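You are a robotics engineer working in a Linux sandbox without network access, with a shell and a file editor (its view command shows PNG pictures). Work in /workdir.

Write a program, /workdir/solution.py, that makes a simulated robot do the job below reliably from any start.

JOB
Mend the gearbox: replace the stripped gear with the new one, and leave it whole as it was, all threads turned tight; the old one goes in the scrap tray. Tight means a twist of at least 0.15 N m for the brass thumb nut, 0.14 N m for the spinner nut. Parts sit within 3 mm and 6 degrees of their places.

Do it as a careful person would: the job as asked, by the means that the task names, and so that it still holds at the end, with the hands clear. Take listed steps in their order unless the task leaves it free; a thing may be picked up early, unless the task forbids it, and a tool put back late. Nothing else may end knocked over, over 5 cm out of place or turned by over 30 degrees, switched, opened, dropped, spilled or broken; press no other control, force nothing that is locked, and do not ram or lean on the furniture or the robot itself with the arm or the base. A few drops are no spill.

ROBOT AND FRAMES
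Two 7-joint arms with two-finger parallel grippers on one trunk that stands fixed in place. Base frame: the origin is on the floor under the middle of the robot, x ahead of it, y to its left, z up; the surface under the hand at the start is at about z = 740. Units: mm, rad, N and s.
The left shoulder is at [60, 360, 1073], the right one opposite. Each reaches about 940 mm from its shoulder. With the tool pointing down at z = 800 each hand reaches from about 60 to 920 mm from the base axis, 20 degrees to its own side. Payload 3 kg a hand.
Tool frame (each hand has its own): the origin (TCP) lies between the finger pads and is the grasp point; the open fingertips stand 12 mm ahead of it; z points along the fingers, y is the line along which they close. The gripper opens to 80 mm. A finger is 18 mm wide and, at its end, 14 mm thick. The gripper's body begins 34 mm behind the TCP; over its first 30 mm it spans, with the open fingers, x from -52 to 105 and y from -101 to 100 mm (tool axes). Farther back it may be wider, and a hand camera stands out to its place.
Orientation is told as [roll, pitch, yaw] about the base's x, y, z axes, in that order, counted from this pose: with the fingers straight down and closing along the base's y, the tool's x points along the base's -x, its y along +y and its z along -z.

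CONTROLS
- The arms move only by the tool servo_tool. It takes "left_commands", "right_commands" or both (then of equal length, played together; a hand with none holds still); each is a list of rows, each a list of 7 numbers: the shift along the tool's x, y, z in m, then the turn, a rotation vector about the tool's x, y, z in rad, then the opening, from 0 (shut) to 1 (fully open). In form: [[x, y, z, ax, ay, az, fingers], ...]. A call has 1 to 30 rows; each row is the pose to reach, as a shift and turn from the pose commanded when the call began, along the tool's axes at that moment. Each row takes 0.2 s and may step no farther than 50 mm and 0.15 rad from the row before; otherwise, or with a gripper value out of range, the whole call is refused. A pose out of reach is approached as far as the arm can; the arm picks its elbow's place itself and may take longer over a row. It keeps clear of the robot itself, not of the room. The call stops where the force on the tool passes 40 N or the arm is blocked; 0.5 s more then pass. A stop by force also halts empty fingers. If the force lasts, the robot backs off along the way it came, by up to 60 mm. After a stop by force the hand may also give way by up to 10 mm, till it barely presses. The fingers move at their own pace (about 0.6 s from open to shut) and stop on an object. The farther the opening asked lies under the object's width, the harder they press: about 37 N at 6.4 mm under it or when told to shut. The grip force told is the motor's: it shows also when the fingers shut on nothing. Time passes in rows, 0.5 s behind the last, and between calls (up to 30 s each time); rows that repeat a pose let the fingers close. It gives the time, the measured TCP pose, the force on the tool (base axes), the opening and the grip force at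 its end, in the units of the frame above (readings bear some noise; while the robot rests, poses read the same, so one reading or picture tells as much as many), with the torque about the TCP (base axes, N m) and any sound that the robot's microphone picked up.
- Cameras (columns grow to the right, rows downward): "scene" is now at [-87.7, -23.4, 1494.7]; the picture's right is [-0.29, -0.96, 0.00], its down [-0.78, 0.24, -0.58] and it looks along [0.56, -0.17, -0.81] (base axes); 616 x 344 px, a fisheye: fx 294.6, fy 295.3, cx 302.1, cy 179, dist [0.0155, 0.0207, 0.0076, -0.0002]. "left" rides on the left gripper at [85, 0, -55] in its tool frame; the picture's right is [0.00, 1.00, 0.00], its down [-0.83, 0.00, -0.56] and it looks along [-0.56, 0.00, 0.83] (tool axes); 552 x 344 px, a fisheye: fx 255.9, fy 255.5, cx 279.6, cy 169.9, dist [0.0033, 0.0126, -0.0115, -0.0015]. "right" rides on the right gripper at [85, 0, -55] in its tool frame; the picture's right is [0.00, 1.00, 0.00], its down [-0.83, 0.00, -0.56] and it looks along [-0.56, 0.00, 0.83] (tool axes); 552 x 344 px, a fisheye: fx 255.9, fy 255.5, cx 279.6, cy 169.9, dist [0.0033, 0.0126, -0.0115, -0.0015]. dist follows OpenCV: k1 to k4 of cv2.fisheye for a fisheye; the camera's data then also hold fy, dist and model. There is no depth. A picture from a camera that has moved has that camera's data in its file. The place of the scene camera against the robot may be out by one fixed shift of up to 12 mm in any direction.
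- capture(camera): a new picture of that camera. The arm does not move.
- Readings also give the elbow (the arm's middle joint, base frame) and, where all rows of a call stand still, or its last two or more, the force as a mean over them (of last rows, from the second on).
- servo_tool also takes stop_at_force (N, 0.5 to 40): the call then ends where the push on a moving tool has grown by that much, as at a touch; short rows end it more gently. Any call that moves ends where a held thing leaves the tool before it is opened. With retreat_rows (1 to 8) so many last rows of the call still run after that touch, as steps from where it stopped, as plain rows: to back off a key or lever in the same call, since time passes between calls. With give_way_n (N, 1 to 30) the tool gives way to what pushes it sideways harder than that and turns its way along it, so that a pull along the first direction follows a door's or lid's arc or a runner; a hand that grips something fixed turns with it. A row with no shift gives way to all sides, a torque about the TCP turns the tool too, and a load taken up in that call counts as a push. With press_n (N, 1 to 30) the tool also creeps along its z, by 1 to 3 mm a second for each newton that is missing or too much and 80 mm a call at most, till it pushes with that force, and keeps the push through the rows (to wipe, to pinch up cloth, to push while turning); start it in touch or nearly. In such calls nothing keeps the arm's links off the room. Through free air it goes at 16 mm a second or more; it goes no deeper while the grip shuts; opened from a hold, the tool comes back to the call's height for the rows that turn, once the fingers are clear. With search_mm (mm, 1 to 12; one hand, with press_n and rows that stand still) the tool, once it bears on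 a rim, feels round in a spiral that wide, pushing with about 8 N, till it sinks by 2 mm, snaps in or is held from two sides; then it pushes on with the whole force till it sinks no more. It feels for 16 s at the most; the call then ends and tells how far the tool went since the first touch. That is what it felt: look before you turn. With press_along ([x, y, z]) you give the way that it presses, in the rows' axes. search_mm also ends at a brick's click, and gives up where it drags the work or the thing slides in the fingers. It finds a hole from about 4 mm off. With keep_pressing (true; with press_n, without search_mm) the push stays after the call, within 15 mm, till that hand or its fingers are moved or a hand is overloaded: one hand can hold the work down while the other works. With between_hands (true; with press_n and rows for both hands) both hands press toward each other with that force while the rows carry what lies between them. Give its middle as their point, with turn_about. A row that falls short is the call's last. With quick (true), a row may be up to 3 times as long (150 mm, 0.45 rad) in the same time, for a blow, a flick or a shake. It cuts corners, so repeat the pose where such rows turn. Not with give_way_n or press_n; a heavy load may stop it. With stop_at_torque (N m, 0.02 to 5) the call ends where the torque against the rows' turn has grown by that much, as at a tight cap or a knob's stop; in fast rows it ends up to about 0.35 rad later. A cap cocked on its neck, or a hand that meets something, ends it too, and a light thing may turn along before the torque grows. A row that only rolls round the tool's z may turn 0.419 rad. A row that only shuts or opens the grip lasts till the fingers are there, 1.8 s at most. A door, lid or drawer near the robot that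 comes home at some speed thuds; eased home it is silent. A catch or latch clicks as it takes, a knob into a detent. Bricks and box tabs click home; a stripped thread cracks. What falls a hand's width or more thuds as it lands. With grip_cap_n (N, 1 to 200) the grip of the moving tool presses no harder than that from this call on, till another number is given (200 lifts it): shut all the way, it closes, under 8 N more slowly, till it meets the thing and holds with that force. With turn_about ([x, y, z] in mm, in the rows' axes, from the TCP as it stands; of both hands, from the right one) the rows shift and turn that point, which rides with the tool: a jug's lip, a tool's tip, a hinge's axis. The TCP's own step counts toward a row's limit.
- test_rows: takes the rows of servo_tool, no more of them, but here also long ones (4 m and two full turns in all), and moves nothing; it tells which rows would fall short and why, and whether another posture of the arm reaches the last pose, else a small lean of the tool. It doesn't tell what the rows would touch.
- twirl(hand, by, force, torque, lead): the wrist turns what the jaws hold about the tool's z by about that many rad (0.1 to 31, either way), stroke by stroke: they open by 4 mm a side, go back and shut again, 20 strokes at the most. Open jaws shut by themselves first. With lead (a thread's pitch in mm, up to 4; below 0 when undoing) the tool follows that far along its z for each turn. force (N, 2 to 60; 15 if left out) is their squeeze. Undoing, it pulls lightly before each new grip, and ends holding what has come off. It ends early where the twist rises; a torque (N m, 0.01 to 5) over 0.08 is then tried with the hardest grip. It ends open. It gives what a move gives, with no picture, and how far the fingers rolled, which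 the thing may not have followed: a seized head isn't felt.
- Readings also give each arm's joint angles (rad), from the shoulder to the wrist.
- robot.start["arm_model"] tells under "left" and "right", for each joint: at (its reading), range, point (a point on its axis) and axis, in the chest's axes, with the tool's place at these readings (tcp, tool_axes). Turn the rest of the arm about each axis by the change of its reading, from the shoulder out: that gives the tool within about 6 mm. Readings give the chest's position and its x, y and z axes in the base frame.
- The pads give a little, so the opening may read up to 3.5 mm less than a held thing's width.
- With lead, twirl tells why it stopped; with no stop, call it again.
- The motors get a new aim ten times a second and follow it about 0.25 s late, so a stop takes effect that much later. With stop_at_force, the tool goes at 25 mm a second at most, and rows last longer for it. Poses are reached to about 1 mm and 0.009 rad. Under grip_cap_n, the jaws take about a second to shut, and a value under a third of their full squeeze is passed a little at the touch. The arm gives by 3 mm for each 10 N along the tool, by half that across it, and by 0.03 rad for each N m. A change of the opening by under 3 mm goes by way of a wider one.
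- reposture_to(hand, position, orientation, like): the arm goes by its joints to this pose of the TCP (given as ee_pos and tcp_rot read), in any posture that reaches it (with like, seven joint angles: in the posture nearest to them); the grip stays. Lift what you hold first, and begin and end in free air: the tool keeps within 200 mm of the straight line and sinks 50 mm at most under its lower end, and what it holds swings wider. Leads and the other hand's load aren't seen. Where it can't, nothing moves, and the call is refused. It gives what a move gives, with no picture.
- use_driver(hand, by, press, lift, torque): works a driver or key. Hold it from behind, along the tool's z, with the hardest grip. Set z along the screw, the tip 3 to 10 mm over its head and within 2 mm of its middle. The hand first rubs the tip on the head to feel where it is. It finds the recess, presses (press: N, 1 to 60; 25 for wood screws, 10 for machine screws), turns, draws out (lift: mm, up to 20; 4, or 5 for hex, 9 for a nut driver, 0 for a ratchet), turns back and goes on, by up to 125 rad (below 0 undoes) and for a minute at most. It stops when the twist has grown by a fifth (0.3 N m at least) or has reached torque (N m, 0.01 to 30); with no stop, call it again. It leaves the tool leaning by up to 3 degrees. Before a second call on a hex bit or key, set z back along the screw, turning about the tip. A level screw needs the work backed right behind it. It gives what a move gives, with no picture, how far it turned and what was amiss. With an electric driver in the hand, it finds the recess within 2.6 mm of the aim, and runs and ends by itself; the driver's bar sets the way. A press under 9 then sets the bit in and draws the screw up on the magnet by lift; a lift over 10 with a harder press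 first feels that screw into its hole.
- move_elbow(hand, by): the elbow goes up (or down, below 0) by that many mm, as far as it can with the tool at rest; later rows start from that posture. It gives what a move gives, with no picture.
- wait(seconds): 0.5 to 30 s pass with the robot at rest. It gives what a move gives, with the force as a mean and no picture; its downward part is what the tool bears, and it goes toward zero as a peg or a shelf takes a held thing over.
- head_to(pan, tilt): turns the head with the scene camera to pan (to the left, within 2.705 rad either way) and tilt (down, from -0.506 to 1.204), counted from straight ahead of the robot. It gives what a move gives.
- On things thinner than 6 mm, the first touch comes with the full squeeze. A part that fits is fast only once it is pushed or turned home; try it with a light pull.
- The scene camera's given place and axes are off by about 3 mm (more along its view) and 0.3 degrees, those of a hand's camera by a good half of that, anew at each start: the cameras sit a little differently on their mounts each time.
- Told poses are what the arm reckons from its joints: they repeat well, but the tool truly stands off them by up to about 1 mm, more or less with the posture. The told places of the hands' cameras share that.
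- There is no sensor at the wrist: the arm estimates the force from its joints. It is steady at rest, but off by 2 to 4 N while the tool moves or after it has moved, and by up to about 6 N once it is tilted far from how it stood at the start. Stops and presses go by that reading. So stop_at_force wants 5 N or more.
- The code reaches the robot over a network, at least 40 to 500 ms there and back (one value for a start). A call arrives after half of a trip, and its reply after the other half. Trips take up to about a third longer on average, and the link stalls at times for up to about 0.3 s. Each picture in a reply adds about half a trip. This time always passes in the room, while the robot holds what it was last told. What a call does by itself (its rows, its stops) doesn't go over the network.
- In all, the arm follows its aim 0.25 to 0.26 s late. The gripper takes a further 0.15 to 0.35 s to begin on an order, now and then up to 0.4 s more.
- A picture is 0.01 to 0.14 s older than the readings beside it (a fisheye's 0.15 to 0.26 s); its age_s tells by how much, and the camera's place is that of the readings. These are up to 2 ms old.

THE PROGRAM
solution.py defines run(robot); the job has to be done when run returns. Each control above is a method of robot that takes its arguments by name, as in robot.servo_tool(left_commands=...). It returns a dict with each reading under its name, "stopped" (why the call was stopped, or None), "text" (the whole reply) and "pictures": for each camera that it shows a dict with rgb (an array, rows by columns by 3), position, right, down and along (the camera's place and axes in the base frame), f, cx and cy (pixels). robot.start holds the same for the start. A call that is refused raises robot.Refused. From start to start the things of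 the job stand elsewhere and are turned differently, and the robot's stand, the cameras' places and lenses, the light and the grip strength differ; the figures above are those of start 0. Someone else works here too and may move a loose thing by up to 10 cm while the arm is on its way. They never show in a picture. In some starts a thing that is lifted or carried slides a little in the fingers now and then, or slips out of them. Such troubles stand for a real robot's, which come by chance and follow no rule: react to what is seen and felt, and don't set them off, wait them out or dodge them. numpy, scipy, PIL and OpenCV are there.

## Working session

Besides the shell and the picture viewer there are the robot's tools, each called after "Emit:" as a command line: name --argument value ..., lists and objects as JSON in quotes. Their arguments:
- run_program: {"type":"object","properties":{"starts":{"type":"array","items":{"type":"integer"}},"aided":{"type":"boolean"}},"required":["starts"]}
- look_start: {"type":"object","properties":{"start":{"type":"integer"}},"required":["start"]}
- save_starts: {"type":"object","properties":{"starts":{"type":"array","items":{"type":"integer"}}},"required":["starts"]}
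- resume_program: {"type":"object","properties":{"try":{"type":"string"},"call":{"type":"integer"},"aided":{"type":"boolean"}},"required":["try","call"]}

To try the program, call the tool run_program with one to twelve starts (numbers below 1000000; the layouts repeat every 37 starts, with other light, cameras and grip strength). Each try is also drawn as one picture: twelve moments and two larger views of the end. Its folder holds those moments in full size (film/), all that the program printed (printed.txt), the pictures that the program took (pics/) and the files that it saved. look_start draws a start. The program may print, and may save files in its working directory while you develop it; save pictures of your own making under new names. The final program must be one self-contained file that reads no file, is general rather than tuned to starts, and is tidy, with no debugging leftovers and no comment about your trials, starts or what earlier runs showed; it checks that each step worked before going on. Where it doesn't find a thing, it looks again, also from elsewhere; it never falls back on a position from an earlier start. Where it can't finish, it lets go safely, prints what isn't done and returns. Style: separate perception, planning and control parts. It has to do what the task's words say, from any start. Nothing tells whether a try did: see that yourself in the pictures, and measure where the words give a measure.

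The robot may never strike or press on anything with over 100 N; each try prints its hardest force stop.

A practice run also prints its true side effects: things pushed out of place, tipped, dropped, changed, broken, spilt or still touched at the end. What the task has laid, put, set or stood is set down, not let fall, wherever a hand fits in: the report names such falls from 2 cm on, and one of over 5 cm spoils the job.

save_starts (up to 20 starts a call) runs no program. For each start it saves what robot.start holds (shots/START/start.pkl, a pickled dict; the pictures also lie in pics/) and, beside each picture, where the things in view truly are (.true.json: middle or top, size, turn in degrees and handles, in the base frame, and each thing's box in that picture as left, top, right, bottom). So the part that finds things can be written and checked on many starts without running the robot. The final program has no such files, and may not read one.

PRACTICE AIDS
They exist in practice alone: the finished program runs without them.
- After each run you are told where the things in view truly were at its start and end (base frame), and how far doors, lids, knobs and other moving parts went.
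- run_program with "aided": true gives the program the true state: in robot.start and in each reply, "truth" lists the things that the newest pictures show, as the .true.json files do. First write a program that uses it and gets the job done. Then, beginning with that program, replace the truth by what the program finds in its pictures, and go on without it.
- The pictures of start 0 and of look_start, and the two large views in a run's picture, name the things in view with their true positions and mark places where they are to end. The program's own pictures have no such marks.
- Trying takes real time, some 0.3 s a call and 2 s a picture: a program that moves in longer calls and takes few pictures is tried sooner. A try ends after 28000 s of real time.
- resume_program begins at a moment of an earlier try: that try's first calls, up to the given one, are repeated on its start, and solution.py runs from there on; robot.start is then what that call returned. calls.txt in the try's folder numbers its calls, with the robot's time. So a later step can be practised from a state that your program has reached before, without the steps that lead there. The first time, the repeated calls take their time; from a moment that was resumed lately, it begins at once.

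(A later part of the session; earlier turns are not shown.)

```bash
cd /workdir && sed -n 1,420p dev/p_job.py
```

```text
# ----------------------------------------------------------------------------------------
# The job
# ----------------------------------------------------------------------------------------

ATTEMPTS = 8
LANDING_LEVELS = (TABLE + 7, DECK + 4, NUT.seat, PROPELLER.seat)
NUDGES = [np.zeros(2)] + [size * heading(k * QUARTER + size) for size in (0.9, 1.8) for k in range(4)]


class Bench:
    """What is known of the bench, and the looking that keeps it up to date."""

    def __init__(self, hands):
        self.hands = hands
        self.things = {}
        self.doubtful = set()       # parts that may have fallen or toppled since they were last held
        self.misses = Counter()     # grips in a row that came to nothing
        self.mat = self.table = self.leaflets = BENCH.blank() > 0

    def note(self, thing):
        self.things[thing.kind.part] = thing
        return thing

    def terrain(self, *without):
        return Terrain([thing for kind, thing in self.things.items() if kind not in without], self.leaflets)

    def others(self, sought):
        """The things that may hide the sought one or pass for it."""
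        return [thing for kind, thing in self.things.items() if kind is not sought
                and (kind.width or kind is STAND or (kind, sought) == (TRAY, GUARD))]

    def use(self, arm):
        """The hand of this arm, ready for work and with the other one out of its way."""
        other, hand = sorted(self.hands, key=lambda hand: hand.arm == arm)
        other.travel(other.arm.rest())
        hand.unwind()
        return hand

    def look(self, hand, pose):
        """A view of the table from the pose, or from as near it as the hand gets."""
        with suppress(Stopped):
            hand.travel(pose, None if hand.load else FULL_OPENING)
        view = hand.look()
        view.confine(self.table)
        return view

    def survey(self):
        """Find the gearbox, the tray, the new gear and the parts board from high up."""
        views, found, sought = [], {}, (TRAY, GUARD, NEW_GEAR, BOARD)
        for shift in ((0, 0), (-130, 0), (30, 130), (-60, 260)):
            for hand in self.hands:
                hand.travel(hand.arm.lookout(*shift), FULL_OPENING)
                views.append(hand.look())
            for kind in [kind for kind in sought if kind not in found]:
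                guess = Thing(kind, at((700, 0), GUARD.seat if kind is GUARD else TABLE))
                likeness, thing = best(view.find(guess, 750, found.values()) for view in views)
                if likeness > GOOD_LIKENESS:
                    found[kind] = thing
            if len(found) == len(sought):
                break
        for kind in (TRAY, GUARD, NEW_GEAR):
            if kind not in found:
                raise Lost(f"the {kind.name} is nowhere to be seen")
        self.things = found
        self.note_gearbox(found[GUARD].pos, found[GUARD].yaw)
        self.mat = find_mat(views)
        self.leaflets = find_leaflets(views, self.mat, self.things.values())
        self.table = (hull_of(self.mat) > 0) & (Terrain([], self.leaflets).heights <= TABLE)

    def note_gearbox(self, xy, yaw):
        """Note the gearbox with all its parts. Its y points to the robot."""
        stand = self.note(Thing(STAND, at(xy, TABLE), QUARTER + wrap(yaw - QUARTER, np.pi)))
        for part in (*STRIP_ORDER, OLD_GEAR):
            self.note(seated(part, stand))

    def measure_gearbox(self, hand):
        """Place the gearbox by its thumb nuts, seen slantwise. Their spacing tells how far off they are."""
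        stand = self.things[STAND]
        for back, height in ((115, 210), (90, 195), (140, 250)):
            hand.travel(Pose(stand.point(0, back, height), stand.yaw - QUARTER), FULL_OPENING)
            view = hand.look()
            likenesses, nuts = zip(*(view.find(self.things[nut], 35) for nut in NUTS))
            span, middle = nuts[0].pos - nuts[1].pos, (nuts[0].pos + nuts[1].pos) / 2
            scale = 2 * STUD_OFFSET / max(np.linalg.norm(span), 1)
            if min(likenesses) > FAIR_LIKENESS and abs(scale - 1) < 0.05:
                return self.note_gearbox(view.eye + scale * (middle - view.eye), np.arctan2(span[1], span[0]))
        raise Trouble("the gearbox cannot be made out from close by")

    def spot(self, view, kind, reach):
        """Look for the thing, upright, in the view and note its place; tells whether it was there."""
        last = self.things[kind]
        likeness, thing = view.find(last, reach, self.others(kind))
        if likeness < GOOD_LIKENESS:
            return False
        if kind.width and distance(thing.pos, last.pos) > 8:
            supports = {BOARD, TRAY} & self.things.keys()
            for support in supports:
                self.spot(view, support, 130)
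            settled = Terrain(map(self.things.get, supports), BENCH.blank()).settled(thing)
            _, thing = view.find(settled, 30, self.others(kind))
        self.note(view.centred_on_holes(thing) if kind.holes else thing)
        return True

    def track_down(self, hand, view, part, reach, unchecked):
        """Take a close look at whatever in the view might be the part; tells whether it was found."""
        last, others, terrain = self.things[part], self.others(part), self.terrain(part)
        matches = []
        for z in LANDING_LEVELS:
            guess = Thing(part, at(last.pos, z), last.yaw)
            showing = view.flatten(view.evidence(guess, others) > 0, BENCH, z + part.level) > 0
            allowed = unchecked & grown(showing, 9) & grown(np.abs(terrain.heights - z) < 12, 12)
            for _ in range(4 if z < DECK else 1):
                matches.append(view.find(guess, reach, others, allowed))
                allowed &= ~BENCH.within(1.5 * part.radius, matches[-1][1].pos)
        for likeness, guess in sorted(matches, key=lambda match: -match[0]):
            if likeness > FAINT_LIKENESS and BENCH.read(unchecked, guess.pos):
                if self.examine(hand, guess, terrain):
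                    return True
                unchecked &= ~BENCH.within(12, guess.pos)
        return False

    def examine(self, hand, guess, terrain):
        """Look at the part from three sides and note how it lies; tells whether it was there."""
        part = guess.kind
        views = [self.look(hand, pose) for pose in slant_viewpoints(hand.arm, guess, terrain)]
        likeness, thing = recognise(views, [*terrain.ledges(guess)] or [(guess, self.table)], self.others(part))
        if likeness < (CLOSE_LIKENESS if part.colour == "grey" else GOOD_LIKENESS):
            return False
        flat = terrain.settled(thing)
        if (abs(thing.slope) > 0.04 or abs(thing.pos[2] - flat.pos[2]) > 4 or thing.pos[2] > TABLE + 20
                or part is GUARD and not terrain.is_level_under(thing)):
            thing = replace(thing, kind=thing.kind.askew())
        elif not part.round:
            thing = flat
        self.doubtful.add(part)
        self.note(thing)
        return True

    def locate(self, hand, kind):
        """Find the thing where it was last known or around there."""
        unchecked = self.table.copy()
        for pose, reach in viewpoints(hand.arm, self.things[kind], self.terrain(kind)):
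            view = self.look(hand, pose)
            if (kind not in self.doubtful and self.spot(view, kind, reach)
                    or kind.width and self.track_down(hand, view, kind, reach + 130, unchecked)):
                return self.things[kind]
        raise Lost(f"the {kind.name} is nowhere to be seen")

    def is_in_place(self, hand, kind):
        """Whether the hand's camera sees the thing where it was."""
        last = self.things[kind]
        likeness, thing = hand.look().find(last, 15, self.others(kind))
        return likeness > GOOD_LIKENESS and distance(thing.point(60), last.point(60)) < 8

    def free_place(self, hand, part, holds, near, allowed=True):
        """A place on the mat for the part that suits the holds, checked by a look from above."""
        terrain = self.terrain(part)
        for _ in range(6):
            thing = plan_free_place(part, holds, near, self.mat & allowed, terrain)
            above = Pose(at(thing.pos, TRAVEL_HEIGHT), hand.arm.azimuth(thing.pos))
            hand.travel(plan_look(hand.arm, above, self.terrain()))
            view = hand.look()
            movable = pieces_of(other for other in self.things.values() if other.kind.width)
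            news = view.on_bench(view.seen & ~view.covered_by(movable)) & BENCH.within(150, thing.pos)
            self.mat = np.where(news, find_mat([view]), self.mat)
            if free_room(part, thing.pos, thing.yaw, self.mat, terrain) > 6:
                return thing
        raise Trouble(f"there is no free place for the {part.name}")

    def take_up(self, hand, thing):
        """Count the thing as held from now on."""
        hand.load = Load(thing, hand.aim.at_height(hand.pos[2]))
        del self.things[thing.kind.part]
        self.misses[thing.kind.part] = 0
        if thing.kind.upright:
            self.doubtful.discard(thing.kind.part)

    def carry(self, hand, goal):
        """Take what the hand holds to above the goal."""
        hand.fly(plan_carry(hand.arm, hand.load, hand.aim, goal, self.things[STAND], self.terrain()), step=35)


class Gearbox:
    """Where the parts sit in the gearbox, and how a hand gets them off and on."""

    def __init__(self, hand, bench):
        self.hand, self.bench = hand, bench
        self.stand, self.studs = bench.things[STAND], {}
        self.mounted = {*STRIP_ORDER, OLD_GEAR}

    def seat(self, part):
        """The part at its place, by what the hand has felt of the shaft and the studs."""
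        thing = seated(part, self.stand)
        xy, yaw = self.studs.get(part, thing.pos[:2]), thing.yaw
        if part is GUARD and len(self.studs) == 2:
            span = self.studs[NUTS[0]] - self.studs[NUTS[1]]
            xy, yaw = np.mean([xy, *self.studs.values()], axis=0), np.arctan2(span[1], span[0])
        thing = Thing(part, at(xy, part.seat), yaw)
        return replace(thing, yaw=self.hand.arm.easy_yaw(thing))

    def seat_pose(self, part):
        thing = self.seat(part)
        return grip_pose(thing, thing.yaw)

    def mount(self, part):
        self.mounted.add(part)
        self.bench.note(self.seat(part))

    def stroke(self, part, xy):
        """The yaws between which the wrist works a nut, and how far the nut travels meanwhile."""
        low, high = self.hand.arm.yaw_range(xy, outward=3.0)
        return low, high, part.pitch * (high - low) / (2 * np.pi)

    def close_on(self, part, pose):
        hand = self.hand
        hand.travel(pose.at_height(max(pose.pos[2], part.seat + part.height) + 28), part.width + FINGER_ROOM)
        if hand.feel_down(pose.pos[2], slow_from=pose.pos[2] + 3) and hand.pos[2] > pose.pos[2] + 3:
            raise Missed(f"something is in the way of the {part.name}")
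        hand.grip(part)

    def detach(self, part):
        """Get the part into the fingers and free of its thread or nearly off the shaft."""
        hand, pose = self.hand, self.seat_pose(part)
        if part.pitch:
            self.unscrew(part, pose)
        else:
            self.close_on(part, pose)
        underside = hand.pos[2] - part.grip + 1 if part.pitch else part.seat
        self.mounted.discard(part)
        self.bench.take_up(hand, Thing(part, at(self.seat(part).pos, underside), hand.aim.yaw))
        if not part.pitch:
            hand.move(hand.aim.over(hand.pos).at_height(SHAFT_TOP + hand.load.hang(hand.aim) - 6), step=6)

    def unscrew(self, part, pose):
        """Undo the nut stroke by stroke, until it follows a light pull."""
        hand, home, centres = self.hand, pose.pos[2], []
        low, high, lead = self.stroke(part, pose.pos)
        self.close_on(part, replace(pose, yaw=low + QUARTER))
        hand.grip(part, Pose(at(hand.pos, home), low))
        hand.move(hand.aim.over(hand.pos))
        for stroke in range(1, int(part.thread / lead) + 10):
            centres.append(hand.pos[:2])
            hand.move(Pose(at(np.mean(centres[-4:], axis=0), hand.pos[2] + lead), high))
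            if hand.pulls_free():
                break
            centres.append(hand.pos[:2])
            hand.grip(part, Pose(at(hand.aim.pos, home + min(stroke * lead, part.thread)), low))
        else:
            hand.release(part)
            raise Trouble(f"the {part.name} does not come off")
        if len(centres) > 6 and part is SPINNER:
            self.stand = replace(self.stand, pos=at(np.mean(centres, axis=0), TABLE))
        elif len(centres) > 6:
            self.studs[part] = np.mean(centres, axis=0)

    def attach(self, part):
        """Put the part in the fingers onto its place and see that it is home."""
        pose = self.seat_pose(part).at_height(part.seat + self.hand.load.hang(self.hand.aim))
        if part.pitch:
            self.start_thread(part, pose)
            self.screw_home(part)
        else:
            self.slide_on(part, pose)
        self.press_home(part)

    def slide_on(self, part, pose):
        """Lower the part over the shaft, jiggling it wherever it catches."""
        hand, home, jiggles = self.hand, pose.pos[2], 0
        self.bench.carry(hand, pose)
        for attempt, nudge in enumerate(NUDGES[1:] + NUDGES):
            hand.feel_down(home - 4)
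            height = hand.pos[2] - home
            jiggles += height < 11
            if height < 1.5 or jiggles > 4:
                hand.release(part)
                return self.mount(part)
            if height < 11:
                turn = (0.07 if part.round else 0.012) * (-1) ** attempt * (1 + attempt // 2 % 2)
                pressed = hand.aim.shifted(-2.5 * UP)
                hand.follow([pressed.turned(share * turn) for share in (0, 0.5, 1, 1, part.round)])
                hand.move(hand.aim.at_height(hand.pos[2] + 1))
            else:
                hand.move(hand.aim.shifted(2 * UP))
                hand.move(hand.aim.over(pose.pos[:2] + nudge))
        hand.move(hand.aim.over(pose.pos).at_height(SHAFT_TOP + home - part.seat + 3), step=6)
        raise Mishap(f"the {part.name} does not go over the shaft")

    def press_home(self, part):
        """Press lightly on the part's top, which also tells how high it sits."""
        hand = self.hand
        touch = part.seat + part.height + FINGERTIP
        hand.move(hand.aim.at_height(touch + 14), step=15)
        hand.move(hand.aim, opening=0 if part.pitch else 10)
        if not hand.feel_down(touch - 5) or abs(hand.pos[2] - touch) > 2.5:
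            raise Mishap(f"the {part.name} does not sit on its seat")

    def start_thread(self, part, pose):
        """Set the nut on its thread and turn it until it withstands a light pull."""
        hand, mouth = self.hand, pose.pos[2] + part.thread
        low, high, lead = self.stroke(part, pose.pos)
        self.bench.carry(hand, replace(pose, yaw=high))
        for nudge in NUDGES[:5]:
            if nudge.any():
                hand.move(Pose(at(pose.pos[:2] + nudge, hand.aim.pos[2]), high))
            hand.feel_down(mouth - 4)
            hand.move(hand.aim.shifted(-PRESS * UP))
            hand.move(replace(hand.aim, yaw=low).shifted(-lead * UP))
            if not hand.pulls_free():
                return self.mount(part)
        raise Mishap(f"the {part.name} does not take the thread")

    def screw_home(self, part):
        """Turn until the pads slip on the nut, then have the wrist confirm the twist."""
        hand, seat, stalls = self.hand, self.seat_pose(part), 0
        low, high, lead = self.stroke(part, seat.pos)
        for stroke in range(1, int(part.thread / lead) + 10):
            pose = seat.shifted(max(part.thread - stroke * lead, 0) * UP)
            hand.grip(part, replace(pose, yaw=high))
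            start = hand.pos[2]
            # Aimed a little high, the hand sinks only while the thread draws it down.
            hand.move(replace(pose, yaw=low).at_height(start + 0.6))
            stalls = stalls + 1 if hand.pos[2] > start else 0
            if stalls >= 2 or stroke * lead > part.thread + 1:
                hand.grip(part, replace(pose, yaw=(low + high) / 2))
                if hand.twirl(part, part.torque + 0.03):
                    return hand.release(part)
        hand.release(part)
        raise Mishap(f"the {part.name} does not get tight")


class Job:
    """The steps of the repair. Each can be begun anew from wherever its part has got to."""

    def __init__(self, robot):
        self.hands = [Hand(robot, "left"), Hand(robot, "right")]
        self.bench = Bench(self.hands)
        self.worker = self.gearbox = None
        self.steps = ([(f"take off the {part.name}", self.strip, part) for part in STRIP_ORDER]
                      + [("put the stripped gear in the scrap tray", self.scrap, OLD_GEAR)]
                      + [(f"fit the {part.name}", self.fit, part) for part in BUILD_ORDER]
                      + [("see that the stripped gear is still in the tray", self.scrap, OLD_GEAR)])

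    def mend(self):
        bench = self.bench
        bench.survey()
        self.hands.sort(key=lambda hand: distance(hand.arm.shoulder, bench.things[STAND].pos))
        self.worker = bench.use(self.hands[0].arm)
        if BOARD in bench.things:
            bench.locate(self.worker, BOARD)
        bench.measure_gearbox(self.worker)
        self.gearbox = Gearbox(self.worker, bench)
        while self.steps:
            self.persist(*self.steps[0][1:])
            self.steps.pop(0)

    def persist(self, step, part):
        """Run the step until it has worked."""
        for _ in range(ATTEMPTS):
            try:
                for hand in self.hands:
                    hand.unclasp()
                    if hand.load:
                        self.put_away(hand)
                return step(part)
            except Mishap as mishap:
                print(f"{mishap}; trying again")
                self.note_mishap(part, mishap)
        raise Trouble(f"the {part.name} gave trouble {ATTEMPTS} times")

    def note_mishap(self, part, mishap):
        """A part that slipped near the gearbox is felt for on its seat before it is looked for."""
        if isinstance(mishap, Slipped):
            fallen = self.bench.note(mishap.thing)
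            self.bench.doubtful.add(fallen.kind)
            if fallen.kind is part and distance(fallen.pos, self.gearbox.seat(part).pos) < PORCH + 30:
                self.gearbox.mounted.add(part)
        elif isinstance(mishap, Missed) and part in self.bench.doubtful:
            self.gearbox.mounted.discard(part)
        self.bench.doubtful.add(part)

    def strip(self, part):
        try:
            self.take(part, [Hold(self.worker.arm)])
        except Lost as trouble:
            print(f"{trouble}; leaving it until the gearbox is bare")
        else:
            self.put_away(self.worker)

    def fit(self, part):
        if part in self.gearbox.mounted:
            self.strip(part)
        wanted = [Hold(self.worker.arm, centred=part.round)]
        self.take(part, wanted)
        if self.worker.load.kind.astray:        # it may sit askew in the fingers
            self.put_away(self.worker)
            self.take(part, wanted)
        self.gearbox.attach(part)

    def scrap(self, part):
        bench = self.bench
        if part not in self.gearbox.mounted and self.is_scrapped(part):
            return
        tray, terrain = bench.locate(self.nearest_hand(TRAY), TRAY), bench.terrain(part)
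        wanted = [hold for hold in ways_to_hold(part, self.arms) if plan_tray_place(hold, part, tray, terrain)]
        if not wanted:
            raise Lost("neither hand reaches into the scrap tray")
        hold = self.take(part, wanted)
        if not self.lay_on(TRAY, hold, plan_tray_place):
            raise Mishap("the scrap tray is no longer where this hand can get at it")
        if not self.is_scrapped(part):
            raise Mishap("the stripped gear stands outside the scrap tray")

    def is_scrapped(self, part):
        hand = self.nearest_hand(part)
        gear = self.bench.locate(hand, part)
        return in_tray(gear, self.bench.locate(hand, TRAY))

    @property
```

```bash
cd /workdir && sed -n 1,260p dev/p_plan.py
```

```text
# ----------------------------------------------------------------------------------------
# Planning
# ----------------------------------------------------------------------------------------

TRAVEL_HEIGHT = SHAFT_TOP + NEW_GEAR.grip + 14
CARRY_HEIGHT = TABLE + NEW_GEAR.height + 3
PORCH = 135.0
DRAG_OPENING = 4.0
BLADE_PITCH = -0.2
ARM_LENGTH = 712.0
UPPER_ARM, FOREARM = 326.6, 392.8
WRIST_BACKBEND = 0.24
TILTS = np.radians([0, *(sign * tilt for tilt in (10, 14, 17, 20, 25, 30, 35) for sign in (-1, 1)), 45, 52, 56])
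BOARD_SLOTS = {SPINNER: (-102, 0), NUTS[0]: (-104, 60), NUTS[1]: (-104, -60),
               PROPELLER: (-40, 0), GUARD: (17, 27)}


@dataclass(frozen=True)
class Arm:
    """What an arm can reach. Its side is 1 for the left one and -1 for the right one."""
    side: int
    shoulder: tuple

    def azimuth(self, xy):
        return float(np.arctan2(xy[1] - self.shoulder[1], xy[0] - self.shoulder[0]))

    def yaw_range(self, xy, outward=3.2):
        """The yaws at a place that keep the last joint off its limits."""
        return sorted(self.azimuth(xy) + self.side * np.array([-outward, 1.5]))

    def nearest_yaw(self, xy, yaw, period=2 * np.pi):
        """Of the yaws that come to the same, the one that suits the wrist best."""
        middle = np.mean(self.yaw_range(xy))
        return float(middle + wrap(yaw - middle, period))

    def easy_yaw(self, thing):
        """The yaw that suits the wrist for looking at the thing or gripping it."""
        if thing.kind.round or not thing.kind.width:
            return self.azimuth(thing.pos)
        return self.nearest_yaw(thing.pos, thing.yaw, np.pi)

    def reaches(self, pose):
        """Leaning far towards the shoulder does not count, as it brings the wrist down."""
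        along = pose.axes[:, 2]
        back = pose.pos - 207 * along - self.shoulder
        aside = back - (back @ along) * along
        wrist = back - 88 * aside / np.linalg.norm(aside)
        span = np.linalg.norm(wrist)
        low, high = self.yaw_range(pose.pos, outward=2.4 if pose.pitch > 0.7 else 3.2)
        if span > ARM_LENGTH or not low <= pose.yaw <= high:
            return False
        bend = np.arccos((FOREARM ** 2 + span ** 2 - UPPER_ARM ** 2) / (2 * FOREARM * span))
        tool_outward = np.arctan2(along[:2] @ heading(self.azimuth(pose.pos)), -along[2])
        return tool_outward < np.arccos(-wrist[2] / span) - bend + WRIST_BACKBEND

    def turning_place(self, start, end):
        """Where the hand can turn from the one pose's attitude to the other's."""
        place = min(start.pos, end.pos, key=lambda pos: distance(pos, self.shoulder))[:2]
        if start.leans or end.leans:
            free_reach = ARM_LENGTH - 100 * max(abs(start.pitch), abs(end.pitch)) ** 2
            return place - max(0.0, distance(place, self.shoulder) - free_reach) * heading(self.azimuth(place))
        return place

    def lookout(self, forward=0.0, outward=0.0):
        """A high pose from which the camera overlooks the bench."""
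        return Pose(np.add(self.shoulder, (570 + forward, self.side * (outward - 140), 55)))

    def rest(self):
        """A pose out of the other arm's way, far enough out for the elbow to stay ahead of the shoulder."""
        return self.lookout(-10, 300).shifted(-115 * UP)


@dataclass(frozen=True)
class Hold:
    """A way to hold a part. To centre it, the hand grips it twice, crosswise."""
    arm: Arm
    pitch: float = 0.0
    centred: bool = False
    turn: float = 0.0       # from the part's x: none or half a turn

    @property
    def sweep(self):
        return -self.arm.side * QUARTER * self.centred

    def serves_as(self, other):
        return replace(self, centred=self.centred and other.centred, turn=other.turn) == other

    def righting(self, lean):
        """The hold for setting the part down with as much of its lean taken out as can be."""
        pitch = np.clip(self.pitch - lean * np.cos(self.turn), min(TILTS), max(TILTS))
        return replace(self, pitch=float(pitch), centred=False)


def ways_to_hold(kind, arms):
    turns = () if kind.on_edge else (0.0,) if kind.round else (0.0, np.pi)
    return [Hold(arm, pitch, turn=turn) for pitch, turn, arm in product(TILTS, turns, arms)]


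def shell(ranges):
    """Points on the surface of a box."""
    points = box(*(np.linspace(low, high, int(abs(high - low) / 8) + 2) for low, high in ranges))
    return points[((points == points.min(axis=0)) | (points == points.max(axis=0))).any(axis=1)]


@lru_cache
def hand_points(opening):
    return np.vstack([shell(ranges) for ranges in finger_boxes(opening) + BODY_BOXES])


def footprint(thing):
    mask = BENCH.blank()
    for piece in thing.pieces:
        fill_hull(mask, BENCH.cells(piece))
    return mask


class Terrain:
    """The heights of all that stands on the bench; the leaflets lean back from their foot."""

    def __init__(self, things, leaflets):
        depth = np.maximum.accumulate(leaflets, axis=1).cumsum(axis=1) * BENCH.cell
        self.heights = TABLE + np.minimum(LEAFLET_SLOPE * depth, LEAFLET_HEIGHT)
        for piece in pieces_of(things):
            top = fill_hull(BENCH.blank(), BENCH.cells(piece)) * piece[:, 2].max()
            self.heights = np.maximum(self.heights, top)
        self.padded = maximum_filter(self.heights, 3)

    def settled(self, thing, spread=0.7):
        """The thing at the height of what lies under its foot."""
        foot = thing.pos + spread * (thing.pieces[0] - thing.pos)
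        support = self.heights[fill_hull(BENCH.blank(), BENCH.cells(foot)) > 0].max(initial=TABLE)
        return replace(thing, pos=at(thing.pos, support), slope=0.0)

    def is_level_under(self, thing):
        return np.ptp(self.heights[grown(footprint(thing), 5)]) < 2

    def climbs(self, way):
        """The highest step that each spot of a thing meets as it slides along the way."""
        foot = BENCH.points(TABLE)[footprint(way[0]) > 0]
        tracks = np.array([foot + step.pos - way[0].pos for step in way])
        lowest_so_far = np.minimum.accumulate(BENCH.read(self.padded, tracks))
        return (BENCH.read(self.heights, tracks[1:]) - lowest_so_far[:-1]).max(axis=0)

    def ledges(self, thing):
        """The thing at each height near it on which it may be resting, with where there is room for it."""
        if not thing.kind.round:        # a long part can lean on anything
            heights = np.unique(np.maximum(thing.pos[2] + np.arange(-28, 29, 7), TABLE))
            yield from ((replace(thing, pos=at(thing.pos, z)), BENCH.blank() == 0) for z in heights)
            return
        levels = np.unique(self.heights[BENCH.within(thing.kind.radius + 10, thing.pos)])
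        solid = cv2.morphologyEx(self.heights, cv2.MORPH_OPEN, disc(2))     # all but pins and thin walls
        for z in levels[(np.diff(levels, prepend=0) > 2.5) & (np.abs(levels - thing.pos[2]) < 30)]:
            borne = grown(np.abs(self.heights - z) < 3, 0.6 * thing.kind.radius)
            yield replace(thing, pos=at(thing.pos, z)), borne & ~grown(solid > z + 3, 0.35 * thing.kind.width)

    def hides(self, thing, eye):
        line = np.linspace(thing.point(0, up=thing.kind.height), eye, 60)[6:]
        return (BENCH.read(self.heights, line) > line[:, 2]).any()

    def lowest(self, pose, opening, margin=0.0):
        """The lowest TCP height at which the hand, so placed and turned, is still clear."""
        points = hand_points(opening) @ pose.axes.T
        places = [pose.pos + at(margin * heading(k * QUARTER), 0) for k in range(4 if margin else 1)]
        return max((BENCH.read(self.padded, place + points) - points[:, 2]).max() for place in places)


def grip_pose(thing, yaw, pitch=0.0):
    pose = Pose(thing.point(thing.kind.offset * np.cos(yaw - thing.yaw), up=thing.kind.grip), yaw, pitch)
    return pose.shifted(-thing.kind.depth * pose.axes[:, 2])


def plan_grip(hold, thing, terrain):
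    """The pose with the most room for gripping or setting down the thing in this way, or None."""
    arm = hold.arm
    if thing.kind.round:
        yaws = arm.easy_yaw(thing) + np.radians(sorted(range(-180, 181, 10), key=abs))
    else:
        yaws = [arm.nearest_yaw(thing.pos, thing.yaw + hold.turn)]

    def raise_needed(pose, margin):
        return 1 - pose.pos[2] + max(terrain.lowest(pose.turned(turn), thing.kind.width + FINGER_ROOM, margin)
                                     for turn in np.linspace(0, hold.sweep, 7 if hold.sweep else 1))

    poses = [grip_pose(thing, yaw, hold.pitch) for yaw in yaws]
    poses = [pose for pose in poses if arm.reaches(pose) and arm.reaches(pose.turned(hold.sweep))
             and raise_needed(pose, 0) < thing.kind.leeway]
    for allowed, margin, pose in product((1.5, thing.kind.leeway), (12, 6, 0), poses):
        higher = raise_needed(pose, margin)
        if higher < allowed:
            return pose.shifted(max(higher, 0) * UP)
    return None


def plan_hold(holds, thing, terrain):
    """The first of the holds that can be had, or None; for a toppled thing, the one that rights it most."""
    holds = sorted(holds, key=lambda hold: -round(abs(hold.righting(thing.kind.lean).pitch - hold.pitch), 3))
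    return next((hold for hold in holds if plan_grip(hold, thing, terrain)), None)


def plan_pick(arms, wanted, thing, terrain):
    """How to regard the thing and a hold for picking it up, best one of the wanted holds; or None."""
    for kind in [thing.kind] + [thing.kind.as_lump()] * bool(thing.kind.lean):
        option = replace(thing, kind=kind)
        hold = plan_hold(wanted * kind.upright + ways_to_hold(kind, arms), option, terrain)
        if hold:
            return option, hold
    return None


def drag_ways(thing, stand, terrain):
    """Ways to slide the thing without lifting it, the smoothest first, each with the spot to press on."""
    if distance(thing.pos, stand.pos) < 8:      # it hangs on the shaft, so it can only swing round
        turns = np.linspace(0, wrap(stand.yaw + QUARTER - thing.yaw, np.pi), 8)
        yield from product([[replace(thing, yaw=thing.yaw + turn) for turn in turns]], (44, -44))
    elif thing.pos[2] < TABLE + 20:
        spots = np.array([0] if thing.kind.round else [0, 0.85, -0.85]) * thing.kind.radius
        angles = [*np.radians((180, 135, 225, 90, 270, 45, 315, 0)), thing.yaw, thing.yaw + np.pi]
        ways = [[thing.shifted(at(part * heading(angle), 0)) for part in np.linspace(0, length, 14)]
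                for length, angle in product((40, 70, 100, 130, 160), angles)]
        ways.sort(key=lambda way: ((terrain.climbs(way) > 2).sum(), not terrain.is_level_under(way[-1])))
        for way in ways:
            if terrain.climbs(way).max() < 10:
                yield from product([way[:-1] + [terrain.settled(way[-1])]], spots)


def plan_drag(arms, thing, stand, table, terrain):
    """An arm, the poses in which it slides the thing to where it can be gripped, and the result; or None.

    What stands on edge falls flat on the way.
    """
    near_edge, kind = grown(~table, 40), thing.kind.part if thing.kind.on_edge else thing.kind
    holds = [hold for hold in ways_to_hold(kind, arms) if not hold.pitch or kind.lean]
    for way, spot in drag_ways(thing, stand, terrain):
        result = replace(way[-1], kind=kind)
        if BENCH.read(near_edge, result.pos) or not plan_hold(holds, result, terrain):
            continue
        for pitch, arm, yaw in product(TILTS, arms, np.radians(range(0, 360, 15))):
            attitude = Pose(np.zeros(3), arm.nearest_yaw(thing.pos, yaw), pitch)
            tips = [step.point(spot, up=thing.kind.height + 9 * abs(np.sin(pitch))) for step in way]
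            poses = [attitude.shifted(tip - FINGERTIP * attitude.axes[:, 2]) for tip in tips]
            if all(arm.reaches(pose) and terrain.lowest(pose, DRAG_OPENING) < pose.pos[2] + 1
                   for pose in poses):
                return arm, poses, result
    return None


def plan_carry(arm, load, start, goal, stand, terrain):
    """Poses that take the load to above the goal, low enough that a slip does no harm.

    The gearbox is left and approached from the front, the shortest way across it.
    """
    pivot = stand.point(0, PORCH)
    if (min(distance(start.pos, stand.pos), distance(goal.pos, stand.pos)) > PORCH - 5
            or distance(pivot, arm.shoulder) > ARM_LENGTH):
        pivot = arm.turning_place(start, goal)
    path = [start]
    for corner in (start.over(pivot), goal.over(pivot), goal):
        path += path[-1].line_to(corner.at_height(start.pos[2]), step=30)
```

```bash
cd /workdir && sed -n 420,700p dev/p_job.py; cat dev/build.sh; cat dev/short.py; cat dev/ev.sh
```

```text
    @property
    def arms(self):
        return [hand.arm for hand in self.hands]

    def nearest_hand(self, kind):
        """The hand to look for the thing with: the working one, unless the thing is beyond it."""
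        place, arm = self.bench.things[kind].pos, self.worker.arm
        if distance(place, arm.shoulder) > ARM_LENGTH + 100:
            arm = min(self.arms, key=lambda arm: distance(place, arm.shoulder))
        return self.bench.use(arm)

    def take(self, part, wanted):
        """Get the part, upright, into one of the wanted holds, if need be by way of places on the mat."""
        bench, mounted = self.bench, self.gearbox.mounted
        for _ in range(ATTEMPTS):
            if part in mounted:
                thing, hold = self.gearbox.seat(part), Hold(self.worker.arm, centred=part.round)
            else:
                thing, hold = self.get_at(part, wanted)
            hand, upright = bench.use(hold.arm), hold.righting(thing.kind.lean)
            served = next((other for other in wanted if hold.serves_as(other)), None)
            served = served if thing.kind.upright or thing.kind.roll and not hold.pitch else None
            place = None if served else bench.free_place(hand, part, [upright, hold, wanted[0]], thing.pos)
            if part in mounted:
                self.gearbox.detach(part)
            elif not self.pick_up(hand, hold, thing):
                continue
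            if thing.kind.roll and not hold.pitch:
                self.turn_over(hand)
            if served:
                return served
            self.set_down(hand, upright, place)
        raise Lost(f"the {part.name} cannot be got into the hand that needs it")

    def get_at(self, part, wanted):
        """The part as it lies and a hold for it. One that is hemmed in or eludes the grip is freed first."""
        bench = self.bench
        for _ in range(ATTEMPTS):
            thing, terrain = bench.locate(self.nearest_hand(part), part), bench.terrain(part)
            pick = plan_pick(self.arms, wanted, thing, terrain)
            drag = (not pick or bench.misses[part] > 1) and self.drag_for(thing, terrain)
            if drag:
                self.slide(*drag)
            elif pick:
                return pick
            else:
                self.make_room(thing)
        raise Lost(f"the {part.name} cannot be got into the open")

    def drag_for(self, thing, terrain):
        return plan_drag(self.arms, thing, self.bench.things[STAND], self.bench.table, terrain)

    def slide(self, arm, poses, result):
        bench, part = self.bench, result.kind.part
        bench.doubtful.add(part)
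        bench.use(arm).drag(poses)
        bench.note(result)
        bench.misses[part] = 0

    def make_room(self, thing):
        """Move a loose part that is in the way well clear of the thing."""
        bench, reach = self.bench, thing.kind.radius + 110
        loose = [part for part, other in bench.things.items()
                 if part.width and other is not thing and part not in self.gearbox.mounted
                 and distance(other.pos, thing.pos) < reach
                 and plan_pick(self.arms, [], other, bench.terrain(part))]
        if not loose:
            raise Lost(f"neither hand can get at the {thing.kind.name}")

        def rank(part):
            terrain = bench.terrain(part, thing.kind.part)
            helps = plan_pick(self.arms, [], thing, terrain) or self.drag_for(thing, terrain)
            return not helps, distance(bench.things[part].pos, thing.pos)

        part = min(loose, key=rank)
        hold = self.take(part, ways_to_hold(part, self.arms))
        hand, away = bench.use(hold.arm), ~BENCH.within(reach, thing.pos)
        self.set_down(hand, hold, bench.free_place(hand, part, [hold], hand.pos, away))

    def pick_up(self, hand, hold, thing):
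        """Grip the thing; tells whether it was still there at a last close look."""
        bench, kind, terrain = self.bench, thing.kind, self.bench.terrain(thing.kind.part)
        pose, opening = plan_grip(hold, thing, terrain), kind.width + FINGER_ROOM
        if not hold.pitch and not kind.astray:
            closer = pose.shifted(at((20 - kind.offset) * heading(pose.yaw), 100))
            view, examined = bench.look(hand, plan_look(hand.arm, closer, terrain)), kind in bench.doubtful
            if not bench.spot(view, kind, 8 if examined else 130) and not examined:
                bench.doubtful.add(kind)
                return False
            if distance(bench.things[kind].pos, thing.pos) > 8 and not examined:
                return False
            thing = bench.things[kind]
            pose = plan_grip(hold, thing, terrain) or pose
        above = pose.at_height(max(pose.pos[2], thing.pos[2] + kind.height + FINGERTIP) + 22)
        is_lined_up = hand.aim.pitch == pose.pitch and abs(hand.aim.yaw - pose.yaw) < 0.2
        if is_lined_up and distance(hand.pos, pose.pos) < 30:
            hand.fly([hand.aim.over(pose.pos)], opening)
            hand.fly([above], step=30)
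        else:
            hand.travel(above, opening)
        bench.doubtful.add(kind.part)
        bench.misses[kind.part] += 1
        if hand.feel_down(pose.pos[2], slow_from=pose.pos[2] + 3):
            if hand.pos[2] > pose.pos[2] + 3:
                raise Missed(f"something is in the way of the {kind.name}")
            hand.move(hand.aim.shifted(0.8 * UP))
        hand.grip(kind)
        if hold.centred:
            hand.grip(kind, hand.aim.turned(hold.sweep))
        bench.take_up(hand, thing)
        return True

    def turn_over(self, hand):
        """Roll the propeller about its length: the other hand turns it by a blade while this one lets go."""
        helper = next(other for other in self.hands if other is not hand)
        showing, approach, turned = plan_turnover(hand.arm)
        self.bench.carry(hand, showing)
        hand.fly([showing])
        helper.fly(approach[:1], opening=40)
        helper.fly(approach[1:], step=15)
        helper.move(helper.aim, opening=0)
        load, hand.load = hand.load, None
        hand.play([(hand.aim, 50)])
        helper.play([(pose, 0) for pose in helper.aim.line_to(turned)])
        hand.play([(hand.aim, 0)])
        hand.load = replace(load, thing=replace(load.thing, kind=PROPELLER.askew()))
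        helper.move(helper.aim, opening=40)
        helper.follow([helper.aim.over(approach[1].pos), *approach[1::-1], helper.arm.rest()])
        hand.move(hand.aim)

    def hover(self, hand, hold, thing):
        """Carry what the hand holds to above where it is to stand as this thing."""
        pose = plan_grip(hold, thing, self.bench.terrain())
        if pose is None:
            raise Mishap(f"the hand has no room to set the {thing.kind.name} down")
        self.bench.carry(hand, pose)

    def lower(self, hand, thing):
        """Lower what the hand holds until it rests, and let go."""
        kind = hand.load.kind
        floor = self.bench.terrain().lowest(hand.aim, kind.width)
        rest = max(thing.pos[2] + hand.load.hang(hand.aim), floor)
        if not hand.feel_down(floor - 20, slow_from=rest + 12) or hand.pos[2] > rest + 20:
            raise Mishap(f"the {kind.name} does not come to rest as it should")
        self.bench.note(replace(thing, yaw=hand.load.yaw(hand.aim)))
        hand.release(kind)

    def set_down(self, hand, hold, thing):
        self.hover(hand, hold, thing)
        self.lower(hand, thing)

    def lay_on(self, support, hold, plan_place):
        """Set the load down at its planned place on the support; tells whether there was one."""
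        bench, hand = self.bench, self.bench.use(hold.arm)
        for located in (False, True):
            thing = plan_place(hold, hand.load.kind.part, bench.things[support], bench.terrain())
            if thing is None:
                return False
            self.hover(hand, hold, thing)
            if located or bench.is_in_place(hand, support):
                break
            try:
                bench.locate(hand, support)
            except Lost:
                return False
        self.lower(hand, thing)
        return True

    def put_away(self, hand):
        """Lay what the hand holds on the parts board, or else on the mat."""
        load = hand.load
        hold = Hold(hand.arm, hand.aim.pitch, turn=load.pose.yaw - load.thing.yaw)
        has_slot = load.kind.upright and load.kind.part in BOARD_SLOTS and BOARD in self.bench.things
        if not (has_slot and self.lay_on(BOARD, hold, plan_slot)):
            self.set_down(hand, hold, self.bench.free_place(hand, load.kind.part, [hold], hand.pos))

    def withdraw(self):
        """Set down whatever is still held and take the hands away."""
        for hand in self.hands:
            try:
                if hand.load:
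                    self.put_away(hand)
            except Trouble as trouble:
                print(trouble)
                if hand.load and hand.feel_down(TABLE):
                    hand.release(hand.load.kind)
            hand.unclasp()
            hand.travel(hand.arm.rest())


def run(robot):
    job = Job(robot)
    for stage in (job.mend, job.withdraw):
        try:
            stage()
        except (Trouble, robot.Refused) as trouble:
            print(f"Stopped: {trouble}.")
    if job.steps:
        print("Not done: " + "; ".join(name for name, _, _ in job.steps) + ".")
    else:
        print("The gearbox is mended and the stripped gear is in the scrap tray.")
#!/bin/sh
# build.sh [dbg [p_slip maxrow only]]
cd /workdir
cat dev/p_head.py dev/p_perc.py dev/p_plan.py dev/p_ctrl.py dev/p_job.py > /tmp/final.py
if [ "$1" = dbg ]; then (cat /tmp/final.py dev/p_dbg.py; sed "s/@P@/${2:-0}/; s/@R@/${3:-30}/; s/@O@/${4:-all}/" dev/p_inj.py) > solution.py; else cp /tmp/final.py solution.py; fi
python3 -m py_compile solution.py && python3 -m pyflakes solution.py 2>/dev/null
wc -l solution.py
import sys,re
# short.py log from to : compact view of a log
f=sys.argv[1]; a=float(sys.argv[2]); b=float(sys.argv[3]); pat=sys.argv[4] if len(sys.argv)>4 else ''
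for l in open(f):
    try: t=float(l.split()[0])
    except Exception: print(l.rstrip()[:200]); continue
    if a<=t<=b and re.search(pat,l):
        l=re.sub(r' +',' ',l.strip()); l=re.sub(r'\[(-?0\.\d+), (-?0\.\d+), (-?\d\.\d+)\] F',r'y\3 F',l); l=re.sub(r' Tz \S+','',l); l=re.sub(r'j3 \S+ j7 \S+','',l); l=re.sub(r"\{'stopped': 'stopped in row \d+ \(\w+ hand\): (.{0,30}).*",r'STOP \1',l)
        l=re.sub(r'(\.\d\d)\d+',r'\1',l); l=l.replace('<<module>','').replace('<mend','')
        print(l[:200])
#!/bin/sh
# ev.sh run t0 t1
python3 /workdir/dev/short.py /workdir/runs/$1/log.txt ${2:-0} ${3:-99999} 'INJECT|EXAMINE|GETAT|DRAG' | sed -E 's/np\.float64//g; s/array//g; s/thumb nut/nut/; s/\.0,/,/g; s/\.0\]/]/g; s/.yaw., /y/; s/, .tilt., / t/; s/(\.[0-9])[0-9]+/\1/g' | cut -c1-150
```

```bash
cd /workdir && awk '$1>=940 && $1<=1075' runs/035_start161/log.txt | sed -E 's/ +/ /g; s/(\.[0-9][0-9])[0-9]+/\1/g' | cut -c1-250 | tail -60; cat dev/p_dbg.py | head -80
```

```text
 973.5 #419 grip<screw_home<attach l [799.7 43.9 844.3] [0.00, 0.0, 1.09] F [-6.6, 3.6, 1.7] Tz 0.03 w 21.8 g39 j3 -0.1 j7 1.5 {nut [ 0.3 0.1 -7.3] y40 t0} 
 976.7 #420 screw_home<attach<fit l [800.9 44.1 844.6] [0.0, 0.00, 2.88] F [4.4, 1.8, -0.2] Tz 0.4 w 21.8 g39 j3 0.3 j7 -2.9 {nut [-0.9 -0.1 -7.6] y39 t0} 
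 981.9 #421 grip<screw_home<attach l [799.8 43.7 845.4] [0.00, -0.00, 1.09] F [-0.4, 1.7, 0.1] Tz 0.1 w 21.8 g39 j3 -0.2 j7 1.5 {nut [ 0.2 0.3 -8.4] y39 t0} 
 985.7 #422 screw_home<attach<fit l [800.5 44.3 845.3] [0.00, -0.00, 2.88] F [-0.5, 0.7, -0.6] Tz 0.04 w 21.8 g40 j3 0.3 j7 -2.9 {nut [-0.5 -0.3 -8.3] y38 t0} 
 989.3 #423 grip<screw_home<attach l [800.2 43. 845.7] [-0.00, 0.0, -1.15] F [-1.9, 0.7, 1.3] Tz -0.02 w 21.8 g39 j3 0.1 j7 -0.7 {nut [-0.2 1. -8.7] y38 t0} 
 1002.2 #424 twirl<screw_home<attach l [800.4 43. 844.7] [-0.00, 0.00, -1.17] F [-0.6, 0.6, -0.1] Tz 0.07 w 34.6 g0 j3 0.1 j7 -0.8 {'stopped': 'the twist at the wrist rose to the torque asked for', 'fingers rolled': 0.03, 'strokes': 2}
 1003.7 #425 release<screw_home<attach l [800.4 43. 844.7] [-0.00, 0.00, -1.17] F [-0.6, 0.6, 0.1] Tz 0.06 w 42.6 g0 j3 0.1 j7 -0.8 
 1004.9 #426 press_home<attach<fit l [800.4 42.8 869.7] [-0.00, 0.00, -1.17] F [0.4, 0.3, -0.2] Tz 0.13 w 36.5 g0 j3 0.1 j7 -0.8 
 1006.3 #427 press_home<attach<fit l [800.3 42.7 869.7] [-0.00, 0.00, -1.17] F [1.1, 0.2, 0.4] Tz 0.1 w 0.0 g31 j3 0.1 j7 -0.8 {nut [ -0.3 1.3 -32.7] y38 t0} 
 1008.7 #428 feel_down<press_home<attach l [800.3 42.8 855.8] [-0.00, 0.00, -1.17] F [0.3, 0.2, 1.2] Tz 0.09 w 0.0 g31 j3 0.1 j7 -0.8 {nut [ -0.3 1.2 -18.8] y38 t0} {'stopped': 'stopped in row 8 (left hand): the force on the tool changed by as much a
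 1009.7 #429 feel_down<press_home<attach l [800.3 42.8 855.8] [-0.00, 0.00, -1.17] F [-1.0, 0.4, 3.2] Tz 0.11 w 0.0 g30 j3 0.1 j7 -0.8 {nut [ -0.3 1.2 -18.8] y38 t0} 
 1010.6 #430 feel_down<press_home<attach l [800.4 42.8 855.8] [-0.00, 0.00, -1.17] F [0.4, 0.3, 0.5] Tz 0.12 w 0.0 g30 j3 0.1 j7 -0.8 {nut [ -0.4 1.2 -18.8] y38 t0} 
 1012.0 #431 unclasp<<module><_run_code l [800.4 42.8 855.8] [-0.00, 0.00, -1.17] F [0.5, 1.0, 0.0] Tz 0.1 w 14.1 g0 j3 0.1 j7 -0.8 
 1013.5 #432 travel<look<locate l [799.4 43.2 927.6] [0.0, 0.0, -1.17] F [-0.5, 1.6, 0.5] Tz -0.01 w 14.1 g0 j3 0.1 j7 -0.8 
 1014.9 #433 travel<look<locate l [797. 70. 928.1] [-0.00, 0.0, -1.20] F [-1.4, 1.7, 0.0] Tz 0.06 w 79.4 g0 j3 0.0 j7 -0.8 
 1014.9 #434 capture left look<look<locate<get_at
 1018.6 #435 travel<look<locate l [797.3 71.9 928.4] [-0.00, 0.00, -1.19] F [0.1, -0.4, -0.3] Tz 0.04 w 79.4 g0 j3 0.0 j7 -0.8 
 1018.6 #436 capture left look<look<locate<get_at
 1022.1 #437 travel<look<locate l [799.9 81.5 930.5] [-0.00, 0.01, -1.15] F [1.4, 0.4, -0.5] Tz 0.15 w 79.4 g0 j3 0.0 j7 -0.8 
 1022.1 #438 capture left look<look<locate<get_at
 1026.7 #439 travel<look<examine l [798.9 79.9 930.4] [-0.01, 0.01, -1.13] F [-0.1, 0.7, -0.1] Tz 0.13 w 79.4 g0 j3 0.0 j7 -0.8 
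 1026.7 #440 capture left look<look<examine<track_down
 1028.0 #441 travel<look<examine l [797.7 79.4 930.6] [-0.01, 0.01, -1.13] F [-0.2, 1.3, 0.3] Tz 0.15 w 79.4 g0 j3 0.0 j7 -0.8 
 1028.0 #442 capture left look<look<examine<track_down
 1029.4 #443 travel<look<examine l [795.2 74.9 930.2] [-0.01, 0.01, -1.21] F [1.3, 1.5, -0.6] Tz 0.16 w 79.4 g0 j3 0.0 j7 -0.8 
 1029.4 #444 capture left look<look<examine<track_down
 1029.4 EXAMINE propeller [580.9 -33.89 747. ] False TRUE ([719.0, 335.0, 754.0], 'yaw', -120.0, 'tilt', 0)
 1034.9 #445 travel<look<examine l [767.4 0.4 928.5] [0.01, 0.00, 0.80] F [0.1, 1.4, -0.1] Tz 0.09 w 79.4 g0 j3 -0.0 j7 1.3 
 1036.2 #446 travel<look<examine l [767.5 0.4 877.4] [0.01, 0.00, 0.79] F [-0.2, 0.2, 1.7] Tz 0.14 w 79.4 g0 j3 -0.0 j7 1.3 
 1036.2 #447 capture left look<look<examine<track_down
 1038.0 #448 travel<look<examine l [767.1 1.3 928. ] [0.00, 0.00, 0.79] F [0.7, 1.0, 0.2] Tz -0.01 w 79.4 g0 j3 -0.0 j7 1.3 
 1041.9 #449 travel<look<examine l [809. 87.9 928.7] [-0.00, 0.0, -1.30] F [0.4, -0.1, 0.1] Tz 0.19 w 79.4 g0 j3 0.0 j7 -1.0 
 1043.3 #450 travel<look<examine l [808.6 88.3 877.6] [0.0, 0.0, -1.30] F [-0.1, 1.1, 0.1] Tz 0.11 w 79.4 g0 j3 0.0 j7 -1.0 
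 1043.3 #451 capture left look<look<examine<track_down
 1045.2 #452 travel<look<examine l [809.2 87.7 926.9] [0.0, 0.0, -1.30] F [-0.6, 0.9, -0.7] Tz 0.04 w 79.4 g0 j3 0.0 j7 -1.0 
 1049.2 #453 travel<look<examine l [797. 52.7 928.3] [0.0, -0.00, 2.87] F [0.2, 1.8, 0.3] Tz 0.04 w 79.4 g0 j3 0.1 j7 -3.0 
 1050.5 #454 travel<look<examine l [796.3 53.6 903.2] [0.0, -0.00, 2.88] F [-1.0, -0.3, 0.9] Tz -0.07 w 79.4 g0 j3 0.1 j7 -3.0 
 1050.5 #455 capture left look<look<examine<track_down
 1050.5 EXAMINE propeller [910.32 -3.78 747. ] False TRUE ([719.0, 335.0, 754.0], 'yaw', -120.0, 'tilt', 0)
 1054.1 #456 travel<look<locate l [796.1 52.8 928.5] [0.0, -0.00, 2.88] F [-0.6, 1.1, -0.8] Tz 0.07 w 79.4 g0 j3 0.1 j7 -3.0 
 1055.6 #457 travel<look<locate l [803.9 86.8 934.3] [0.00, -0.00, 2.90] F [-0.2, 0.1, 0.2] Tz 0.12 w 79.4 g0 j3 0.2 j7 -3.0 
 1055.6 #458 capture left look<look<locate<get_at
 1055.6 GETAT propeller [721.54 334.72 749. ] lean 0 side 1 pitch 0 turn 0
 1058.7 #459 travel<look<pick_up l [803.9 89.2 933.3] [0.00, -0.00, 2.92] F [-0.3, -1.2, 0.5] Tz 0.11 w 79.4 g0 j3 0.2 j7 -3.0 
 1058.7 #460 capture left look<look<pick_up<take
 1060.8 #461 travel<pick_up<take l [804. 91.7 933.6] [-0.00, -0.00, 2.93] F [-0.1, 1.9, -1.1] Tz 0.01 w 32.0 g0 j3 0.3 j7 -3.0 
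 1060.8 MISHAP the left hand was stopped: it fell short
 1062.3 #462 travel<look<locate l [804.1 94.6 933.3] [-0.00, -0.01, 2.95] F [-1.0, 1.3, -0.4] Tz 0.1 w 80.0 g0 j3 0.3 j7 -3.0 
 1062.3 #463 capture left look<look<locate<get_at
 1066.2 #464 travel<look<examine l [803.9 96.7 933.8] [-0.00, -0.01, 3.02] F [0.2, 2.4, -0.3] Tz 0.06 w 80.0 g0 j3 0.4 j7 -2.9 
 1066.2 #465 capture left look<look<examine<track_down
 1067.6 #466 travel<look<examine l [804.4 98.7 933.6] [-0.00, -0.01, 3.04] F [-0.1, -0.1, -0.8] Tz 0.06 w 80.0 g0 j3 0.5 j7 -2.9 
 1067.6 #467 capture left look<look<examine<track_down
 1069.1 #468 travel<look<examine l [804.9 102.7 933.9] [-0.01, -0.02, 3.04] F [0.6, 0.3, 0.0] Tz 0.07 w 80.0 g0 j3 0.5 j7 -2.9 
 1069.1 #469 capture left look<look<examine<track_down
 1069.1 EXAMINE propeller [720.02 335.35 747. ] True [716.96 343.81 740.88] yaw -119 lean 0 slope 0 astray TRUE ([719.0, 335.0, 754.0], 'yaw', -120.0, 'tilt', 0)
 1072.2 #470 travel<drag<slide l [805.3 106.6 933.7] [-0.01, -0.02, 3.11] F [1.0, 1.5, 0.0] Tz 0.08 w 4.5 g0 j3 0.7 j7 -2.8 
 1072.2 MISHAP the left hand was stopped: it fell short
 1073.8 #471 travel<look<locate l [805.3 108.9 933.9] [-0.00, -0.02, 3.12] F [-0.6, 0.7, -0.9] Tz 0.05 w 79.7 g0 j3 0.7 j7 -2.8 
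 1073.8 #472 capture left look<look<locate<get_at


import json as _json
np.set_printoptions(precision=2, suppress=True, linewidth=220)
_log = open('log.txt', 'w'); _meta = open('meta.jsonl', 'w'); _last = {}
def LOG(*a):
    _log.write('%7.1f ' % _last.get('time', 0) + ' '.join(map(str, a)) + '\n'); _log.flush()
def TRUTH(name):
    return [t for t in _last.get('truth', []) if name in t['name'] and 'centre' in t]
class Spy:
    def __init__(s, r):
        s._r = r; s.start = r.start; s.Refused = r.Refused; _last.update(r.start); s.n = 0
    def __getattr__(s, name):
        f = getattr(s._r, name)
        def call(**k):
            import sys
            o = f(**k); s.n += 1
            fr = sys._getframe(1); names = []
            while fr and len(names) < 12:
                names.append(fr.f_code.co_name); fr = fr.f_back
            names = [n for n in names if n not in ('play', 'servo', 'try_move', 'move', 'follow', 'fly', 'sink', '_servo', 'g', 'run', '_run', 'persist', 'mend')]
            if 'time' in o: _last.update({a: b for a, b in o.items() if a != 'truth'})
            if 'truth' in o: _last['truth'] = o['truth']
            h = k.get('hand') or k.get('camera') or ('right' if 'right_commands' in k else 'left')
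            if name == 'capture':
                _meta.write(_json.dumps({'n': s.n, 'camera': h, 'by': names, **{a: b for a, b in _last.items() if a.endswith(('ee_pos', 'tcp_rot', 'width')) or a in ('truth', 'time')}}) + '\n'); _meta.flush()
                LOG('#%d' % s.n, 'capture', h, '<'.join(names[:4])); return o
            if name in ('test_rows', 'head_to'):
                LOG('#%d' % s.n, name, o.get('text', '')[:200].replace('\n', '|')); return o
            p = np.array(o[h + '_ee_pos']); near = ''
            if o[h + '_gripper_force'] > 3:
                for t in o.get('truth', []):
                    if 'centre' in t and np.linalg.norm(np.array(t['centre']) - p) < 45 and 'board' not in t['name'] and 'tray' not in t['name']:
                        near += ' {%s %s y%.0f t%s}' % (t['name'].replace('slow flyer ', '').replace('brass thumb ', '')[:8], np.round(np.array(t['centre']) - p, 1), t['yaw'], t['tilt'])
            ex = {a: b for a, b in o.items() if not a.startswith(('left', 'right', 'chest', 'head', 'text', 'truth', 'pictures', 'time')) and b}
            if 'stopped' in ex: ex['stopped'] = ex['stopped'][:90]
            LOG('#%d' % s.n, '<'.join(names[:3]), h[0], p, o[h + '_tcp_rot'], 'F', o[h + '_wrist_force'], 'Tz', o[h + '_ft_torque'][2], 'w', o[h + '_gripper_width'], 'g%.0f' % o[h + '_gripper_force'],
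                'j3 %.1f j7 %.1f' % (o[h + '_joint angles'][2], o[h + '_joint angles'][6]), near, ex or '')
            return o
        return call
_run = run
def run(robot):
    try:
        _run(Spy(robot))
    except Exception:
        import traceback; LOG(traceback.format_exc()); print(traceback.format_exc()[-600:])
```

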